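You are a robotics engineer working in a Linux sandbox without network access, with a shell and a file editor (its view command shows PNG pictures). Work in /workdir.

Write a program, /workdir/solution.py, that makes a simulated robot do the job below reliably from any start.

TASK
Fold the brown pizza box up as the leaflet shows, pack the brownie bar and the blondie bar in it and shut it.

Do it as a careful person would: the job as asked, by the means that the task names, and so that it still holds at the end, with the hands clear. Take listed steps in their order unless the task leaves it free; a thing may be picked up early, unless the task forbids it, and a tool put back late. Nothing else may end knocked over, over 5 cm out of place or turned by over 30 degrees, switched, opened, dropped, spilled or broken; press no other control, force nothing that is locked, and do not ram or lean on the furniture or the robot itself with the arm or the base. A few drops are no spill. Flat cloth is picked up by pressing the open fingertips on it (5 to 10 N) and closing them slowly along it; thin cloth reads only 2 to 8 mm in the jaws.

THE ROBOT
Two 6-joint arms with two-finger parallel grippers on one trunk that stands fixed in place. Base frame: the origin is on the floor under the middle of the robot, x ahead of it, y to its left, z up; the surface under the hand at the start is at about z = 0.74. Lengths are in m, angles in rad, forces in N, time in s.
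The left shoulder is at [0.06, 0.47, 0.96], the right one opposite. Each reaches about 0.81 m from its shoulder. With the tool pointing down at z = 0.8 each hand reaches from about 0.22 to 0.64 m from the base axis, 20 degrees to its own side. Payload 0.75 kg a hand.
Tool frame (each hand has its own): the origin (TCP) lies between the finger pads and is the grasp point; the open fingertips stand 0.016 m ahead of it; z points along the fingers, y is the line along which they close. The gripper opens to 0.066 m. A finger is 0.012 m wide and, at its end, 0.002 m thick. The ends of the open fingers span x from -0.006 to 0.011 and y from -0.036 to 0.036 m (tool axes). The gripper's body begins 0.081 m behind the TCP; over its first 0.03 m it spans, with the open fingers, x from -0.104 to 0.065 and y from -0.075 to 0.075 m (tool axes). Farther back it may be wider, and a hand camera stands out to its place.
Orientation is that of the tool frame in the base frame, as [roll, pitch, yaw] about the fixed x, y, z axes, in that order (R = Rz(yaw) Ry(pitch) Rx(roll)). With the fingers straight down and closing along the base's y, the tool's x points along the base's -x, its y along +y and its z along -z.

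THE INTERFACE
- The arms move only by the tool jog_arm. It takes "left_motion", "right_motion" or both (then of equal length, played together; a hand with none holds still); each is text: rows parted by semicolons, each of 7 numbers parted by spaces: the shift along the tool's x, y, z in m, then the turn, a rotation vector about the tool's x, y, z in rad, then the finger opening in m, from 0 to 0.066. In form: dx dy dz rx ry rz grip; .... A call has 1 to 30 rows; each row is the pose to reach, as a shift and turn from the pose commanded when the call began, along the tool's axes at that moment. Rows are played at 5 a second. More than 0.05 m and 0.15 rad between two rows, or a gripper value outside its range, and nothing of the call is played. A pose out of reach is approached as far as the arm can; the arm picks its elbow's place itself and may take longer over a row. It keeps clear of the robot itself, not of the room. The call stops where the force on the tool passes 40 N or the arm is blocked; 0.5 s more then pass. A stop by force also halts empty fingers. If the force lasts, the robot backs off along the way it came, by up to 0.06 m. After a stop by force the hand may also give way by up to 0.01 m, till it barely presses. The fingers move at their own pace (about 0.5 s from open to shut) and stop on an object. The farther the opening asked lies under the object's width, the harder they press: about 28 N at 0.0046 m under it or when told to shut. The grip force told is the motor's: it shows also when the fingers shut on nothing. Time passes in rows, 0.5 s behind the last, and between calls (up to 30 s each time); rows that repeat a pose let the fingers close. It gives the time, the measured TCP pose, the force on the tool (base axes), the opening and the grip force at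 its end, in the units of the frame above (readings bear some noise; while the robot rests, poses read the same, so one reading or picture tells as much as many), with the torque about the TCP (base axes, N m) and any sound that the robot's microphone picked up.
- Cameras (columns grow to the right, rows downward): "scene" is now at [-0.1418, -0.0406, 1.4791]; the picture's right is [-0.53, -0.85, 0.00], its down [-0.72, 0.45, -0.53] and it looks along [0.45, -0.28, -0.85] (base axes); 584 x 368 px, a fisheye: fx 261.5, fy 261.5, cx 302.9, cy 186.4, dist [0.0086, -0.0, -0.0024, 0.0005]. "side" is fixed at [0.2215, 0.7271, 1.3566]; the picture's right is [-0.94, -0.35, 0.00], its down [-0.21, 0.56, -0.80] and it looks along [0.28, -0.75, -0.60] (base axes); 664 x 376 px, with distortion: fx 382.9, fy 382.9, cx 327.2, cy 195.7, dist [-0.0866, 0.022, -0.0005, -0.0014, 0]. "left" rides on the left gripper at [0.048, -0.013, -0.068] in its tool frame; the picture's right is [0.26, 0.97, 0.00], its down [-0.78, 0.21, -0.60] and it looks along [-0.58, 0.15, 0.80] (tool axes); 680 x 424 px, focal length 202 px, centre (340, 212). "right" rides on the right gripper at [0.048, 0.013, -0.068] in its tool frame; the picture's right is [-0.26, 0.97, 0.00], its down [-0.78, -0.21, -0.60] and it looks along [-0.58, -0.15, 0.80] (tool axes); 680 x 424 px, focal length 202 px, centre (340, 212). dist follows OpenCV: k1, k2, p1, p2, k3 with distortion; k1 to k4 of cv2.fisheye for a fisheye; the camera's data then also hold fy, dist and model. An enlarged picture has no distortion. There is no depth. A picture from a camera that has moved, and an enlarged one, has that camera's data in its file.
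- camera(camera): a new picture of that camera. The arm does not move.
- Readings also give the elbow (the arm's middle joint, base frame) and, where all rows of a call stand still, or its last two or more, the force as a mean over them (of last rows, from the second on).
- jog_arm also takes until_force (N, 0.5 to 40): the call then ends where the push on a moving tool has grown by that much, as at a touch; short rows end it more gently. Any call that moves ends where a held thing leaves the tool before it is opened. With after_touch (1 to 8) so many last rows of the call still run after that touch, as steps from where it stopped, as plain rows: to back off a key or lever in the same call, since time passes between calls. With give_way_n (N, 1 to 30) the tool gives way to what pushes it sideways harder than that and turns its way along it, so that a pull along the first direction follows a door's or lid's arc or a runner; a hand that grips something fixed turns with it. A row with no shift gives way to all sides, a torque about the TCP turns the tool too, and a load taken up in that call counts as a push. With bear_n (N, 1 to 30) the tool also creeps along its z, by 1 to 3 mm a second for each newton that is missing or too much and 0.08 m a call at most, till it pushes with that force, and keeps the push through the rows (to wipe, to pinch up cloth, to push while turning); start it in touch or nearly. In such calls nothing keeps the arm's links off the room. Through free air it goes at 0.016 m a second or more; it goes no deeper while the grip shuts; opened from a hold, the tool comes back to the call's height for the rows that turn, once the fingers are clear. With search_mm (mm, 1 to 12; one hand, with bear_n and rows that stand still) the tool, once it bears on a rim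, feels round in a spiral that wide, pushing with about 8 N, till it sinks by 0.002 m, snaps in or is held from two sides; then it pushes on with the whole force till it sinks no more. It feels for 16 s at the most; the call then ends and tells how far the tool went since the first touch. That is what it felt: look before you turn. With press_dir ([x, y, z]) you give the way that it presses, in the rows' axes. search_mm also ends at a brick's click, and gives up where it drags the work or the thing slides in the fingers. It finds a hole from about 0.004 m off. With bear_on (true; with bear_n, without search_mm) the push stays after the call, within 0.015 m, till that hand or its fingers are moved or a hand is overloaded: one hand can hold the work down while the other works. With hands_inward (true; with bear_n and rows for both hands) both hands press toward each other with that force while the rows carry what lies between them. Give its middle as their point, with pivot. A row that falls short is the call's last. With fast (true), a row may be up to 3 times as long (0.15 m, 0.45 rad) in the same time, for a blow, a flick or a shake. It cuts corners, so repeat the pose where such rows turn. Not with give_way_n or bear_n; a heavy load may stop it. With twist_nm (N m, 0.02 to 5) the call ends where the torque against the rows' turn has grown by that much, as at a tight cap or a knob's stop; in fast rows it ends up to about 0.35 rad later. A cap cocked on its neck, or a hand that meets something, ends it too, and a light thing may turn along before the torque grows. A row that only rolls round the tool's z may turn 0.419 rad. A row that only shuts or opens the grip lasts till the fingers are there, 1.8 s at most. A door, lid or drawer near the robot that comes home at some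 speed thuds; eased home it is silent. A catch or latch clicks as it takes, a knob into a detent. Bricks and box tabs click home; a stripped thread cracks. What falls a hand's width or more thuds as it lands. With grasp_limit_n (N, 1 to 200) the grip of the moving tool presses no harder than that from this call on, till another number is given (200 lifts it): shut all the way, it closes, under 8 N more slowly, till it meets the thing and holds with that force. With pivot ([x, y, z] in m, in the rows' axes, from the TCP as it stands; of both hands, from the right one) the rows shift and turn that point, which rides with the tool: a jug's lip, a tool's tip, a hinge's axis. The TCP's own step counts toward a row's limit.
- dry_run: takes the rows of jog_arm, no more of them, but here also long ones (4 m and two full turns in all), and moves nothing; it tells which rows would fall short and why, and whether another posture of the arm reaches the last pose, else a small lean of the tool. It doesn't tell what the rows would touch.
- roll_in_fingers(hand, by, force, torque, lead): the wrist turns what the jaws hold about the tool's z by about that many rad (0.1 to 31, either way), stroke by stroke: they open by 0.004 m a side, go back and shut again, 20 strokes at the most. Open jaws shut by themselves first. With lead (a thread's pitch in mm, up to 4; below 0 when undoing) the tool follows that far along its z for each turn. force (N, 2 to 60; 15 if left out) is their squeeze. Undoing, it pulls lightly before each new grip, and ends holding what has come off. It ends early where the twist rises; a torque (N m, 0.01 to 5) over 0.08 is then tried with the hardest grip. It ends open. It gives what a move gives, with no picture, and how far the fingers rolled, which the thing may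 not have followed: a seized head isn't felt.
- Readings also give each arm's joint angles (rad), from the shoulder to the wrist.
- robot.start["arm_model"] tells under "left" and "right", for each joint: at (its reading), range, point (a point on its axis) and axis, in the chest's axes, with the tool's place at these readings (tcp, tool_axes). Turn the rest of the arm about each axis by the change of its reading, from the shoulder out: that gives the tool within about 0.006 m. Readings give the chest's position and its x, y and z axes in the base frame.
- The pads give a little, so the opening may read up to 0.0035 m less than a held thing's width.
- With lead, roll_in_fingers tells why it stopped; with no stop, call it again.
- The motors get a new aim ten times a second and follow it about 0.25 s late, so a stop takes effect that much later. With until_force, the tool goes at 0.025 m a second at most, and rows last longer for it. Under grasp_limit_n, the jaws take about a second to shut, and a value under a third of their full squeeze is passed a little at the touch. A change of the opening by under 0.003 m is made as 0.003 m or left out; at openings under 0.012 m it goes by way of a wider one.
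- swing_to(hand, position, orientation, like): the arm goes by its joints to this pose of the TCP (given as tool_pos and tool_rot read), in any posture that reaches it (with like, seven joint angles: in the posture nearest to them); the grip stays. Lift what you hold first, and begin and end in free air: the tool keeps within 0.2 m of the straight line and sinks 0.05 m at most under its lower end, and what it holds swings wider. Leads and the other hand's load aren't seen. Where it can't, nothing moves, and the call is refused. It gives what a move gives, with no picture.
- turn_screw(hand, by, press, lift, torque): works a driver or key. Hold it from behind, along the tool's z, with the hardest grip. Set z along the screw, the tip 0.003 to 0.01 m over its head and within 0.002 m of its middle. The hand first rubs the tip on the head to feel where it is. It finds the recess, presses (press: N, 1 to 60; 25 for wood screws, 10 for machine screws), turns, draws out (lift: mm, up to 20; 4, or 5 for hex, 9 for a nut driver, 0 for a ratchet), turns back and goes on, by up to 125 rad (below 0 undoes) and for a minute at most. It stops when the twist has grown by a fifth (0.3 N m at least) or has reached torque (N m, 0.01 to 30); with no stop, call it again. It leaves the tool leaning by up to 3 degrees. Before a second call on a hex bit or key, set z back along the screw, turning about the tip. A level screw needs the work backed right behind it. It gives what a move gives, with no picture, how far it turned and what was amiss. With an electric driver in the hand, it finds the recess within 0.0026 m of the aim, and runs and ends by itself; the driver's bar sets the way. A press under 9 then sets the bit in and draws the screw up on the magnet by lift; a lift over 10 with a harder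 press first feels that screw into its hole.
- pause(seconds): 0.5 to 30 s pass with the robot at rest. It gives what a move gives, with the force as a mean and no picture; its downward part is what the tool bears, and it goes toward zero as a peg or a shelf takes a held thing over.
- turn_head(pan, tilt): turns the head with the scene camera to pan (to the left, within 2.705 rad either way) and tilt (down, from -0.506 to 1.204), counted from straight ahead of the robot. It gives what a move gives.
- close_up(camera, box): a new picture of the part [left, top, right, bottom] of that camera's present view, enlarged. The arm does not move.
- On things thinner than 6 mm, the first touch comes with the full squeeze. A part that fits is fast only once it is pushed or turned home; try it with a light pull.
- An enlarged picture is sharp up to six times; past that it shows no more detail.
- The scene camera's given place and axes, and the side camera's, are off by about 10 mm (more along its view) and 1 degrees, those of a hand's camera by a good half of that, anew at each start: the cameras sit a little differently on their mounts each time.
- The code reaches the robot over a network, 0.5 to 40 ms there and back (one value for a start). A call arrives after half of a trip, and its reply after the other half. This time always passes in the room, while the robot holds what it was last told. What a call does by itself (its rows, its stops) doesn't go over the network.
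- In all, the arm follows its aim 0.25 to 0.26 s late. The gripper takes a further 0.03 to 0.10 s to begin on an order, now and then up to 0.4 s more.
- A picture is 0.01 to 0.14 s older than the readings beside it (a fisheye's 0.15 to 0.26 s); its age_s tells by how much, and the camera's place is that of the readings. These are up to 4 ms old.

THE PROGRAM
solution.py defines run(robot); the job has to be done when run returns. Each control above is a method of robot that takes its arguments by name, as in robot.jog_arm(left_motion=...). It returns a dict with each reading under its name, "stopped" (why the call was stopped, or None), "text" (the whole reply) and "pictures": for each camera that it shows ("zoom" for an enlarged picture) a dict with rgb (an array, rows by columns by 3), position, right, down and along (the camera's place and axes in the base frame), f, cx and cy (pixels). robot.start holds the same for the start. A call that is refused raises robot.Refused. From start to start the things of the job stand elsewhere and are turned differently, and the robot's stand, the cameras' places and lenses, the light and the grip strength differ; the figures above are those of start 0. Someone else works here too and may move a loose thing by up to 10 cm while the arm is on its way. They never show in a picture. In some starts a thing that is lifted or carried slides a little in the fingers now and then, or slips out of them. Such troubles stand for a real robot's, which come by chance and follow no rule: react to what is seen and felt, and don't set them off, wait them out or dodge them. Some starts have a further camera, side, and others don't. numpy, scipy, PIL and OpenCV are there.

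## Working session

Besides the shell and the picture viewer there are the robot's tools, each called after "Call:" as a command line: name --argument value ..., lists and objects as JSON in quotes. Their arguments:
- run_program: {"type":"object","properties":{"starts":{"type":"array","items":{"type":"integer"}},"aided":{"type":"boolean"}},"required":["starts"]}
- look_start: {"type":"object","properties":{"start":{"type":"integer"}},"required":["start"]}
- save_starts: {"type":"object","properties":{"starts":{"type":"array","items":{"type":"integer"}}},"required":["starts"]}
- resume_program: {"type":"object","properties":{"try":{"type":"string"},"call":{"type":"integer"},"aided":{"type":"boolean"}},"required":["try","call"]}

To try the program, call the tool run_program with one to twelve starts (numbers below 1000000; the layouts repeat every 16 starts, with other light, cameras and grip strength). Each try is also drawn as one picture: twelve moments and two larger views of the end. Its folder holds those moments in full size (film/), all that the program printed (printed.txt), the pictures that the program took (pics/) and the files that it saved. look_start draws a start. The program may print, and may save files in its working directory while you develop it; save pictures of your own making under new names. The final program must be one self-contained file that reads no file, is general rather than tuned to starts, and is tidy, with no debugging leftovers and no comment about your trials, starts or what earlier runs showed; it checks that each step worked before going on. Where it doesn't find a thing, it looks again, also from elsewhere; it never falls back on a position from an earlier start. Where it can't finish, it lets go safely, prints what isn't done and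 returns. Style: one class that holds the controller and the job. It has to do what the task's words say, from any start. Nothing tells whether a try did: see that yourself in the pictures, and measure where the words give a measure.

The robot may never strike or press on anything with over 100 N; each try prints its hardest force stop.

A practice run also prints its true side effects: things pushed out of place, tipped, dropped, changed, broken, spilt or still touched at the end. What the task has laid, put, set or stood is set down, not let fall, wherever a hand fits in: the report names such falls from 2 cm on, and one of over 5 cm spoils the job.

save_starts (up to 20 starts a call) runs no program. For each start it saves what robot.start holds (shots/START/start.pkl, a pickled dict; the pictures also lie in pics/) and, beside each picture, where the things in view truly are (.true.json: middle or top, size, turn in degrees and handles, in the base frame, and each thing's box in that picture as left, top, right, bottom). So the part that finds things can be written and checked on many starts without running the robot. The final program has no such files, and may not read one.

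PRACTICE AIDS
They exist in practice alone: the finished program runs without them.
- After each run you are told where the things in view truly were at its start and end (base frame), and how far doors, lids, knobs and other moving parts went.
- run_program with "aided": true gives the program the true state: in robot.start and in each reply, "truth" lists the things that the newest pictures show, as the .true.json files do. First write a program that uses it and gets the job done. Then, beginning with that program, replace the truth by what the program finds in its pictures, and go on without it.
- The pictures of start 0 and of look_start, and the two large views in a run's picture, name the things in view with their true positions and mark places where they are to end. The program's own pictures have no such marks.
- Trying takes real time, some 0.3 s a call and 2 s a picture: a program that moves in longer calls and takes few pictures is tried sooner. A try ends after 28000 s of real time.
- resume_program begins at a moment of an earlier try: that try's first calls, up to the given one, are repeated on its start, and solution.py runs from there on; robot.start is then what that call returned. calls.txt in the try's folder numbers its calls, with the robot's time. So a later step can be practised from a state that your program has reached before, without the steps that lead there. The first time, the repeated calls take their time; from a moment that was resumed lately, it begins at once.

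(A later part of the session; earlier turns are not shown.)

```bash
cd /workdir && sed -n 1,560p job.py
```

```text
"""Folds a flat pizza box, packs two bars into it and shuts it.

Lengths are in mm and fold angles in degrees. The box's frame has its origin under the middle of
the floor panel, u across the blank (away from the robot), v toward the lid and z up.
"""
import itertools
import re
from types import SimpleNamespace

import cv2
import numpy as np
from scipy.ndimage import gaussian_filter1d, map_coordinates
from scipy.optimize import least_squares
from scipy.spatial import cKDTree
from scipy.spatial.transform import Rotation

U, V, Z = np.eye(3)
NONE = np.zeros(3)
TABLE = 740.0

# The arms: joint ranges, and how the soft joints sag, stick and yield.
JOINT_LOW = np.array([-3.05, -1.81, 0.33, -3.05, -1.83, -3.05])
JOINT_HIGH = np.array([3.05, 1.22, 3.1, 3.05, 2.2, 3.05])
JOINT_SAG = np.array([0, 17, 11, 0, 2, 0]) * 1e-3
JOINT_STICK = np.array([6, 14, 8, 5, 5, 6]) * 1e-3
JOINT_STIFFNESS = np.array([75.0, 250, 240, 70, 90, 30])
FLANGE = np.array([[0.0, 0, 1], [0, 1, 0], [-1, 0, 0]])
OPEN = 66.0
TIP = np.array([1.5, 0, 16])
UPRIGHT = np.array([0, 0, 0, 0, 1.5, 0])
HAND = np.array([(x, y * side, z) for x, y, z in ((66, 28, -64), (66, 28, -100), (35, 75, -81), (-104, 22, -81)) for side in (-1, 1)])
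PLATE = (180, 833)

# The blank: panel -> (parent, outline). The outline's first and last corners lie on its hinge.
CARD = 1.8
PANELS = {
    'floor': (None, [(-91, -94.6), (91, -94.6), (91, 94.6), (-91, 94.6)]),
    'front': ('floor', [(-91, -94.6), (-91, -146.6), (91, -146.6), (91, -94.6)]),
    'top': ('front', [(-88.5, -146.6), (-88.5, -151.3), (88.5, -151.3), (88.5, -146.6)]),
    'inner': ('top', [(-88.5, -151.3), (-85.5, -202.3), (-67, -202.3), (-66, -204.5), (-33, -204.5),
                      (-32, -202.3), (32, -202.3), (33, -204.5), (66, -204.5), (67, -202.3),
                      (85.5, -202.3), (88.5, -151.3)]),
    'back': ('floor', [(91, 94.6), (91, 146.7), (-91, 146.7), (-91, 94.6)]),
    'lid': ('back', [(87.6, 146.7), (87.6, 329.3), (-87.6, 329.3), (-87.6, 146.7)]),
    'flap': ('lid', [(83.5, 329.3), (71.5, 374.3), (-71.5, 374.3), (-83.5, 329.3)]),
    'far side': ('floor', [(91, -92.1), (143, -92.1), (143, 92.1), (91, 92.1)]),
    'far front ear': ('far side', [(93, -92.1), (93, -152.5), (131.5, -152.5), (141.5, -133), (141.5, -92.1)]),
    'far back ear': ('far side', [(141.5, 92.1), (141.5, 130), (131.5, 149), (93, 149), (93, 92.1)]),
    'far wing': ('lid', [(87.6, 151.5), (96, 153), (106, 159.5), (114, 168), (122, 181), (132.5, 201),
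                         (132.5, 307.3), (87.6, 325)]),
}
PANELS.update({name.replace('far', 'near'): (parent.replace('far', 'near'), [(-u, v) for u, v in outline[::-1]])
               for name, (parent, outline) in PANELS.items() if 'far' in name})
NUMBERS = {name: number for number, name in enumerate(PANELS)}
SLOTS = [np.array([(31.5 * k, -89), (68.5 * k, -92.5)]) for k in (-1, 1)]
SIDES = {'near': -1, 'far': 1}

# Where both arms reach the walls, and the lid, best: x, y and turn.
WALL_WORK = np.array([402.0, 8, 4])
LID_WORK = np.array([415.0, -35, 10])
GAZES = ((0.05, 0.95), (-0.35, 0.95), (0.35, 0.95))
# The way of the finger that swings the lid over: its distance from the hinge, the back wall's and the lid's angle.
LID_SWING = ((168, 40, 10), (168, 50, 12), (165, 60, 16), (160, 70, 22), (100, 76, 24), (52, 83, 26), (54, 90, 30),
             (56, 91, 36), (60, 91, 45), (64, 91, 51), (68, 91, 57), (72, 90, 64))

# The way of the two fingertips that roll the inner wall over: v and z of the one on it and of the one behind the front wall.
ROLL = ((-195, 68, -225, 26), (-152, 80, -182, 38), (-128, 90, -158, 48), (-104, 94, -134, 52), (-82, 93, -114, 48),
        (-68, 87, -108, 44), (-58, 76, -108, 44), (-54, 64, -110, 43), (-54, 54, -112, 42), (-71, 52, -115, 42),
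        (-76, 40, -112, 38), (-82, 27, -106, 27), (-85, 17, -100, 17))
# How the front wall and the lid may have come to rest.
FRONT_STATES = [dict(zip(('front', 'top', 'inner'), angles)) for angles in (
    (90, 88, 92), (85, 35, 92), (50, 28, 70), (50, 6, 42), (45, 3, 22), (22, 3, 26), (0, 6, 34), (0, 3, 18), (0, 0, 0))]
LOCKED = {**FRONT_STATES[0], **{name: 89.5 for name in PANELS if re.search('front ear|side', name)}}
LID_STATES = [dict(zip(('back', 'lid'), angles)) for angles in (
    (88, 92), (88, 85), (88, 77), (85, 62), (70, 50), (45, 36), (45, 20), (30, 8), (10, 5), (0, 0))]

AJAR_STATES = [dict(zip(('back', 'lid', 'flap'), angles)) for angles in (
    (0, 0, 0), (0, 2, 12), (0, 5, 25), (0, 7, 40), (0, 15, 10), (15, 7, 3), (28, 7, 3), (42, 7, 3))]

BAR = np.array([121.0, 51, 20])
BARS = ('brownie', 'blondie')


class Setback(Exception):
    """A move was stopped, or a step did not work."""


def sin(degrees):
    return np.sin(np.radians(degrees))


def cos(degrees):
    return np.cos(np.radians(degrees))


def unit(vector):
    return vector / np.linalg.norm(vector, axis=-1, keepdims=True)


def dot(first, second):
    return np.sum(first * second, -1)


def spin(vector):
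    """The rotation matrix of a rotation vector."""
    return cv2.Rodrigues(np.asarray(vector, float))[0]


def turn(axis, degrees):
    return spin(axis * np.radians(degrees))


def spin_of(matrix):
    return Rotation.from_matrix(matrix).as_rotvec()


def tool_axes(fingers, closing):
    """The tool's axes with the fingers along one direction, closing as nearly as may be along another."""
    z = unit(np.asarray(fingers, float))
    y = unit(closing - z * (z @ closing))
    return np.column_stack([np.cross(y, z), y, z])


def forward(joints, sign):
    """The TCP, the tool's axes and the TCP's Jacobian (m per rad) of the arm on that side."""
    point, axes, hinges = np.array([60, 470.0 * sign, 960]), np.eye(3), []
    links = ((-sign * Z, NONE), (V, (60, 0, 300)), (V, (300, 0, 0)), (-sign * U, NONE), (V, NONE),
             (-sign * U, (199.7, 0, 0)))
    for angle, (axis, link) in zip(joints - [0, 0, np.pi / 2, 0, 0, 0], links):
        hinges.append((axes @ axis, point))
        axes = axes @ spin(axis * angle)
        point = point + axes @ link
    directions, places = np.array(hinges).transpose(1, 0, 2)
    return point, axes @ FLANGE, np.cross(directions, point - places).T / 1000


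def inverse(point, axes, sign, near):
    """The joint angles, nearest to the given ones, that put the tool there."""
    wrist = point - axes[:, 2] * 199.7 - [60, 470 * sign, 960]
    upper, kink = np.hypot(60, 300), np.arctan2(60, 300)
    reach = np.clip(np.linalg.norm(wrist), 50, upper + 299.99)
    waist = -sign * np.arctan2(wrist[1], wrist[0])
    shoulder = np.arccos(unit(wrist)[2]) - np.arccos((upper ** 2 + reach ** 2 - 9e4) / (2 * upper * reach)) - kink
    elbow = np.pi - np.arccos((upper ** 2 + 9e4 - reach ** 2) / (600 * upper)) + kink
    rest = (spin(-sign * waist * Z) @ spin((shoulder + elbow - np.pi / 2) * V)).T @ axes @ FLANGE.T
    postures = [np.array([waist, shoulder, elbow, -sign * np.arctan2(k * rest[1, 0], -k * rest[2, 0]),
                          k * np.arccos(np.clip(rest[0, 0], -1, 1)), -sign * np.arctan2(k * rest[0, 1], k * rest[0, 2])])
                for k in (1, -1)]
    return min(postures, key=lambda joints: abs(joints - near).sum())


def project(view, points):
    """Pixel places of points given in the base frame; NaN behind the camera."""
    x, y, z = np.moveaxis((points - view.place) @ view.axes, -1, 0)
    z = np.where(z > 5, z, np.nan)
    x, y = x / z, y / z
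    if view.fisheye is not None:
        radius = np.hypot(x, y) + 1e-9
        angle = np.arctan(radius)
        scale = angle * np.polyval([*view.fisheye[::-1], 1], angle ** 2) / radius
        x, y = x * scale, y * scale
    return np.stack([x, y], -1) * view.focal + view.centre


def moved(view, shift, rotation):
    """A view with its camera shifted and turned."""
    return SimpleNamespace(**{**vars(view), 'place': view.place + shift, 'axes': rotation @ view.axes})


def is_robot(red, blue):
    """Whether pixels are as dark or as grey as the robot."""
    return (red < 0.25) | (red < 0.55) & (red < 1.15 * blue)


def sample(image, pixels):
    """A picture's values at rows of pixel places; 0 outside it."""
    places = np.float32(np.clip(np.nan_to_num(pixels, nan=-9.0), -9, 9999) - 0.5).reshape(len(pixels), -1, 2)
    return cv2.remap(np.float32(image), places, None, cv2.INTER_LINEAR).reshape(pixels.shape[:-1] + image.shape[2:])


def hinge_of(name):
    """A point on a panel's hinge and the hinge's direction, in the flat blank."""
    first, last = (np.array([*PANELS[name][1][k], CARD / 2]) for k in (0, -1))
    return first, unit(first - last)


def carried_by(name):
    """The numbers of a panel and of all that hang on it."""
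    children = [child for child, (parent, _) in PANELS.items() if parent == name]
    return [NUMBERS[name], *itertools.chain(*map(carried_by, children))]


def panel_poses(box, angles):
    """The rotations and the shifts that carry the panels from the flat blank to the base frame."""
    poses = {'floor': (turn(Z, box[2]), np.array([box[0], box[1], TABLE]))}
    for name, (parent, _) in PANELS.items():
        if parent:
            point, direction = hinge_of(name)
            fold = turn(direction, angles.get(name, 0))
            axes, shift = poses[parent]
            poses[name] = axes @ fold, axes @ (point - fold @ point) + shift
    return [np.array(part) for part in zip(*poses.values())]


def edge_points(poses):
    """Where the points along the blank's edges are in the base frame."""
    axes, shifts = (part[EDGES.panel] for part in poses)
    return np.einsum('nij,nj->ni', axes, EDGES.place) + shifts


def sweep(name, first, last):
    """States in which a fold stands at angles all over a range."""
    return [{name: angle} for angle in np.linspace(first, last, 2 + int(abs(last - first)) // 16)]


def blank_map():
    """The number of the panel at each place of the flat blank, at half a mm a cell; 0 beside it."""
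    cells = np.zeros((1600, 800), np.uint8)
    for number, (_, outline) in enumerate(PANELS.values(), 1):
        cv2.fillPoly(cells, [np.int32((np.array(outline) + (200, 400)) * 32 - 8)], number, shift=4)
    return cells


def blank_edges():
    """Points along the blank's cuts and creases: panel number, place, direction and whether a crease."""
    rows = []
    for number, (name, (parent, outline)) in enumerate(PANELS.items()):
        hinges = [np.array([line[0], line[-1]]) for owner, line in PANELS.values() if owner == name] + SLOTS
        corners = np.array(outline, float)
        for k, (first, last) in enumerate(zip(corners, np.roll(corners, -1, 0))):
            count = int(np.linalg.norm(last - first) / 5)
            for part in (np.arange(count) + 1) / (count + 1):
                place = first + (last - first) * part
                if not any((place > hinge.min(0) - 3).all() and (place < hinge.max(0) + 3).all() for hinge in hinges):
                    rows.append((number, *place, CARD / 2, *unit(last - first), 0, parent and k == len(corners) - 1))
    rows = np.array(rows, float)
    return SimpleNamespace(panel=rows[:, 0].astype(int), place=rows[:, 1:4], along=rows[:, 4:7], crease=rows[:, 7] > 0)


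BLANK, EDGES = blank_map(), blank_edges()
PARENTS = np.array([NUMBERS[parent or name] for name, (parent, _) in PANELS.items()])


def blank_panel(places):
    """The panel's number (from 1) at places of the flat blank."""
    cells = np.clip(np.nan_to_num((places[..., :2] + (200, 400)) * 2), 0, (799, 1599)).astype(int)
    return BLANK[cells[..., 1], cells[..., 0]]


def first_panel(poses, eye, points):
    """Which panel the rays from the eye through points meet first (-1: none), and how far behind them."""
    rays, lengths = unit(points - eye), np.linalg.norm(points - eye, axis=-1)
    panel, depth = np.full(len(points), -1), np.full(len(points), np.inf)
    for number, (axes, shift) in enumerate(zip(*poses)):
        start, ways = (eye - shift) @ axes, rays @ axes
        far = (CARD / 2 - start[2]) / np.where(abs(ways[:, 2]) > 1e-6, ways[:, 2], 1e-6)
        hit = (far > 0) & (far < depth) & (blank_panel(start + ways * far[:, None]) == number + 1)
        panel[hit], depth[hit] = number, far[hit]
    return panel, depth - lengths


def peaks(scores, offsets, floor):
    """For each row of scores, where its best lies and whether that is a clear inner peak."""
    best = scores.argmax(1)
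    return offsets[best], (scores.max(1) > floor) & (best > 0) & (best < len(offsets) - 1)


def across(pixels, ahead, seen):
    """The distances of seen places from the lines through pixels and the pixels ahead of them."""
    way, gap = unit(ahead - pixels), seen - pixels
    return np.nan_to_num(gap[:, 0] * way[:, 1] - gap[:, 1] * way[:, 0])


class PizzaBoxPacker:
    """Drives both arms through the whole job."""

    def __init__(self, robot):
        self.robot = robot
        self.reading = robot.start
        self.box = WALL_WORK
        self.angles = {name: 0.0 for name in PANELS if name != 'floor'}
        self.locked = False
        self.clicks = 0
        self.packed = {}
        self.tints = {'left': [], 'right': [], 'scene': []}
        self.scene_error = NONE, np.eye(3)
        self.overview = None
        self.left, self.right = self.arms = [self.new_arm('left', 1), self.new_arm('right', -1)]

    # ------------------------------------------------------------------ arms

    def new_arm(self, name, sign):
        arm = SimpleNamespace(name=name, sign=sign, offsets=np.zeros(6), mount=np.zeros(6), grip=OPEN)
        self.restart(arm)
        return arm

    def restart(self, arm):
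        """Drops an arm's queued rows and plans on from where it stands."""
        arm.aim, arm.rows, arm.force, arm.way = self.joints(arm), [], NONE, np.zeros(6)
        arm.sent = arm.aim - JOINT_SAG

    def other(self, arm):
        return self.left if arm is self.right else self.right

    def call(self, control, **arguments):
        reply = getattr(self.robot, control)(**arguments)
        if 'left_tool_pos' in reply:
            self.reading = reply
        self.clicks += reply['text'].count('click')
        return reply

    def joints(self, arm):
        """The joint angles as read, refined by the finer reading of the tool's pose."""
        axes = Rotation.from_euler('xyz', self.reading[arm.name + '_tool_rot']).as_matrix()
        coarse = np.delete(self.reading[arm.name + '_joint angles'], 2)
        return inverse(1000 * np.array(self.reading[arm.name + '_tool_pos']), axes, arm.sign, coarse)

    def opening(self, arm):
        return 1000 * self.reading[arm.name + '_grip_width']

    def box_frame(self, box=None):
        x, y, yaw = self.box if box is None else box
        return np.array([x, y, TABLE]), turn(Z, yaw)

    def pose(self, arm, tip=NONE, joints=None):
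        """Where a point of the tool is, and the tool's axes, in the box's frame."""
        point, axes, _ = forward((self.joints(arm) if joints is None else joints) + arm.offsets, arm.sign)
        origin, frame = self.box_frame()
        return (point + axes @ tip - origin) @ frame, frame.T @ axes

    def solve(self, arm, point, axes, near=None):
        """The joint angles for a pose of the TCP. At the end of its reach the tool leans a little."""
        def misses(joints):
            place, turned, _ = forward(joints + arm.offsets, arm.sign)
            return np.append(place - point + (turned - axes) @ TIP, 30 * spin_of(axes.T @ turned))

        origin, frame = self.box_frame()
        point, axes = origin + frame @ point, frame @ axes
        joints = inverse(point, axes, arm.sign, (arm.aim if near is None else near) + arm.offsets) - arm.offsets
        if (joints < JOINT_LOW).any() or (joints > JOINT_HIGH).any():
            joints = least_squares(misses, np.clip(joints, JOINT_LOW + 0.01, JOINT_HIGH - 0.01),
                                   bounds=(JOINT_LOW, JOINT_HIGH), ftol=1e-4).x
            self.note_lean(arm, misses(joints))
            if np.linalg.norm(misses(joints)) > 9:
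                raise Setback('a pose is out of reach')
        return joints

    def queue(self, arm, joints, grip, force):
        """Adds a row whose command makes up for the joints' sag and friction and adds a push."""
        arm.way = np.clip(arm.way + (joints - arm.aim) / 0.002, -1, 1)
        arm.aim, arm.grip, arm.force = joints, grip, force
        torque = forward(joints, arm.sign)[2].T @ self.box_frame()[1] @ force
        last = arm.rows[-1][0] if arm.rows else arm.sent
        command = joints - JOINT_SAG + JOINT_STICK * arm.way + torque / JOINT_STIFFNESS
        (start, start_axes, _), (end, end_axes, _) = forward(last, arm.sign), forward(command, arm.sign)
        rows = 1 + int(max(np.linalg.norm(end - start) / 44, np.linalg.norm(spin_of(start_axes.T @ end_axes)) / 0.146))
        arm.rows += [(row, grip) for row in np.linspace(last, command, rows + 1)[1:]]

    def line(self, arm, point=None, axes=None, tip=TIP, grip=None, force=NONE, step=20.0, rows=1):
        """Queues a straight move of a point of the tool; what is left out stays as it is."""
        start, start_axes = self.pose(arm, tip, arm.aim)
        start_grip, start_force = arm.grip, arm.force
        shift = NONE if point is None else point - start
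        twist = NONE if axes is None else spin_of(start_axes.T @ axes)
        widen = 0 if grip is None else grip - start_grip
        rows = int(np.ceil(max(rows, np.linalg.norm(shift) / step, np.linalg.norm(twist) / 0.12,
                               np.linalg.norm(force - start_force) / 4)))
        for part in np.arange(1, rows + 1) / rows:
            now = start_axes @ spin(twist * part)
            self.queue(arm, self.solve(arm, start + shift * part - now @ tip, now), start_grip + widen * part,
                       start_force + (force - start_force) * part)

    def swing(self, arm, point, axes, tip=TIP, grip=None):
        """Queues a move by the joints through free air."""
        start = arm.aim
        goal = self.solve(arm, point - axes @ tip, axes, near=UPRIGHT)
        places = [forward(start + (goal - start) * part, arm.sign) for part in np.linspace(0, 1, 6)]
        effort = max(max(np.linalg.norm(b[0] - a[0]) / 28, np.linalg.norm(spin_of(a[1].T @ b[1])) / 0.115)
                     for a, b in zip(places, places[1:]))
        rows = int(5 * effort) + 1
        for part in np.arange(1, rows + 1) / rows:
            self.queue(arm, start + (goal - start) * part, arm.grip if grip is None else grip, NONE)

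    def motion(self, arm, count):
        """So many of an arm's queued rows as text for jog_arm."""
        start, start_axes, _ = forward(arm.sent, arm.sign)
        texts = []
        for joints, grip in (arm.rows + arm.rows[-1:] * count)[:count]:
            point, axes, _ = forward(joints, arm.sign)
            row = (*(point - start) @ start_axes / 1000, *spin_of(start_axes.T @ axes), np.clip(grip, 0, OPEN) / 1000)
            texts.append(' '.join(f'{value:.6f}' for value in row))
        return '; '.join(texts)

    def play(self, **options):
        """Plays the queued rows of both arms together. They go on where the jaws merely lost something."""
        while moving := [arm for arm in self.arms if arm.rows]:
            count = min(30, max(len(arm.rows) for arm in moving))
            motions = {arm.name + '_motion': self.motion(arm, count) for arm in moving}
            stop = self.call('jog_arm', **motions, **options)['stopped']
            if not stop:
                for arm in moving:
                    arm.sent, arm.rows = arm.rows[:count][-1][0], arm.rows[count:]
            elif 'held thing' in stop and (row := re.search(r'row (\d+)', stop)):
                for arm in self.arms:
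                    rows = arm.rows[int(row[1]) - 1:] or arm.rows[-1:] or [(arm.sent, arm.grip)]
                    arm.sent = self.joints(arm) - JOINT_SAG
                    arm.rows = [((arm.sent + rows[0][0]) / 2, rows[0][1]), *rows]
            else:
                for arm in self.arms:
                    self.restart(arm)
                raise Setback(stop)

    def settle(self, *arms, tries=2):
        """Plays the rows, which end in free air, and corrects what the arms fell short by."""
        goals = [arm.aim for arm in arms]
        pending = list(zip(arms, goals))
        for _ in range(tries):
            for arm, goal in pending:
                self.queue(arm, goal, arm.grip, NONE)
            self.play()
            for arm, _ in pending:
                reached = self.joints(arm)
                arm.sent, arm.aim = arm.sent + reached - arm.aim, reached
            pending = [(arm, goal) for arm, goal in pending
                       if np.linalg.norm(self.pose(arm, TIP)[0] - self.pose(arm, TIP, goal)[0]) > 1.5]
            if not pending:
                break

    def facing(self, arm, fingers, closing):
        """Tool axes with the jaws along that line and the camera on the shoulder's side."""
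        axes = tool_axes(fingers, closing)
        return axes if axes[:, 0] @ self.homeward(arm) > 0 else axes @ turn(Z, 180)

    def homeward(self, arm):
        """The level direction from the box to an arm's shoulder, in the box's frame."""
        origin, frame = self.box_frame()
        return unit((np.array([60, 470 * arm.sign, TABLE]) - origin) @ frame)

    def within_reach(self, arm, point, axes):
        """A place for the fingertips, drawn toward the shoulder as far as it takes to keep the elbow bent."""
        origin, frame = self.box_frame()
        for step in range(0, 200, 5):
            place = point + step * self.homeward(arm)
            if inverse(origin + frame @ (place - axes @ TIP), frame @ axes, arm.sign, UPRIGHT)[2] > 0.48:
                break
        return place

    def rise(self, arm, height):
        point, axes = self.pose(arm, TIP, arm.aim)
        for level in np.linspace(point[2], height, 1 + max(0, int(np.ceil((height - point[2]) / 40))))[1:]:
            above = np.array([*point[:2], level])
            self.line(arm, self.within_reach(arm, above, axes) if level > 70 else above)

    def skyline(self, first, last):
        """How high the box stands near the way between two points."""
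        points = edge_points(panel_poses(NONE, self.angles))
        gaps = np.linalg.norm(points[:, None, :2] - np.linspace(first, last, 12)[:, :2], axis=2).min(1)
        return np.max(points[gaps < 70, 2], initial=TABLE) - TABLE

    def travel(self, arm, point, axes, tip=TIP, grip=None, height=90):
        """Queues a move up, over the box and down to a pose."""
        if height >= 90:
            height = max(height, self.skyline(self.pose(arm, TIP, arm.aim)[0], point) + 35)
        self.rise(arm, height)
        above = point + Z * max(0, height - point[2]) + axes @ (TIP - tip)
        self.swing(arm, self.within_reach(arm, above, axes), axes, grip=grip)
        self.line(arm, point, axes, tip)

    def park(self, *arms):
        origin, frame = self.box_frame()
        for arm in arms:
            point = (np.array([320, 330 * arm.sign, TABLE + 260]) - origin) @ frame
            self.travel(arm, point, frame.T @ tool_axes(-Z, V), grip=OPEN, height=130)
        self.play()

    def stand_by(self, arm):
        """Takes a hand up and back toward its shoulder, out of the other's way."""
        self.travel(arm, np.array([20, 200 * arm.sign, 140.0]), self.facing(arm, -Z - 0.15 * self.homeward(arm), U))
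        self.play()

    def limit_grip(self, arm, newtons):
        self.play()
        self.line(arm)
        self.play(grasp_limit_n=newtons)

    def withdraw(self):
        """Lets go of whatever the hands touch, setting a held bar down first, and parks them."""
        arms = sorted(self.arms, key=lambda arm: -arm.force[2])
        for arm in arms:
            arm.rows, arm.aim, arm.force = [], self.joints(arm), NONE
            arm.grip = 0 if self.holds_bar(arm) else self.opening(arm)
        for arm in arms:
            self.line(arm, rows=2)
            point, axes = self.pose(arm, TIP)
            if self.holds_bar(arm):
                point[2] = 10
                self.line(arm, point, step=6)
            if point[2] < 200:
                self.line(arm, grip=min(self.opening(arm) + 25, OPEN), rows=4)
                self.line(arm, self.within_reach(arm, point - 55 * axes[:, 2], axes), step=12)
            self.limit_grip(arm, 200)
        self.park(*self.arms)

    # ---------------------------------------------------------------- seeing

    def camera_pose(self, arm, joints, offsets, mount):
        """A hand camera's place and its axes (right, down, along) in the base frame."""
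        point, axes, _ = forward(joints + offsets, arm.sign)
        place, camera = self.camera_mount(arm, mount)
        return point + axes @ place, axes @ camera

    def camera_mount(self, arm, mount):
        axes = tool_axes((-0.5767, 0.153 * arm.sign, 0.8025), np.array([0.2562 * arm.sign, 0.9666, 0]))
        return (np.array([47.5, -12.6 * arm.sign, -68]) + mount[:3],
                spin(mount[3:]) @ np.column_stack([axes[:, 1], -axes[:, 0], axes[:, 2]]))

    def view(self, picture, camera, slack):
        """A picture in shares of the table's white, with its camera's data and how far those may be off
        (mm, degrees). The colour of that white is the usual one of all the camera's pictures."""
        rgb = picture['rgb'] + np.float32(4)
        white = np.median(rgb[rgb[..., 2] >= np.percentile(rgb[..., 2], 88)], 0)
        self.tints[camera].append(white / white[0])
        return SimpleNamespace(
            rgb=rgb / np.float32(white[0] * np.median(self.tints[camera], 0)), exposure=white[0], slack=slack,
            place=1000 * np.array(picture['position']),
            axes=np.column_stack([picture['right'], picture['down'], picture['along']]),
            focal=np.array([picture['f'], picture.get('fy', picture['f'])]),
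            centre=np.array([picture['cx'], picture['cy']]),
            fisheye=picture['dist'] if picture.get('model') == 'fisheye' else None)

    def hand_view(self, arm):
        view = self.view(self.call('camera', camera=arm.name)['pictures'][arm.name], arm.name, (2, 0.4))
        view.joints = self.joints(arm)
        view.place, view.axes = self.camera_pose(arm, view.joints, arm.offsets, arm.mount)
        return view

    def scene_view(self, picture):
        return moved(self.view(picture, 'scene', (3, 0.15)), *self.scene_error)

    def box_view(self):
        """The scene camera's enlarged view of the box and of all the room that its blank takes."""
        pixels = project(self.overview, np.vstack([edge_points(panel_poses(self.box, state)) for state in (self.angles, {})]))
        size = self.overview.rgb.shape[1::-1]
        corners = np.clip([pixels.min(0) - 10, pixels.max(0) + 10], 0, size).astype(int)
        return self.scene_view(self.call('close_up', camera='scene', box=corners.ravel().tolist())['pictures']['zoom'])

    def match_edges(self, view, poses, reach):
        """Finds the box's visible edges in a view, each within so many steps of where it should be.

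        A step is a pixel, or 0.9 mm if that is more. An edge shows as a change of colour against the
        table, as a dark groove where it is a flat crease, as a light line where it is cut and faces up,
        and otherwise as a change of shade.
        """
        axes, shifts = poses
        points, own = edge_points(poses), axes[EDGES.panel]
        along, normal = np.einsum('nij,nj->ni', own, EDGES.along), own[:, :, 2]
        outward, rays = np.cross(along, normal), unit(points - view.place)
        step = np.maximum(np.linalg.norm(points - view.place, axis=1) / view.focal[0], 0.9)[:, None]
        sideways = unit(np.cross(rays, along))
        sideways *= np.sign(dot(sideways, outward) + 1e-9)[:, None]
```

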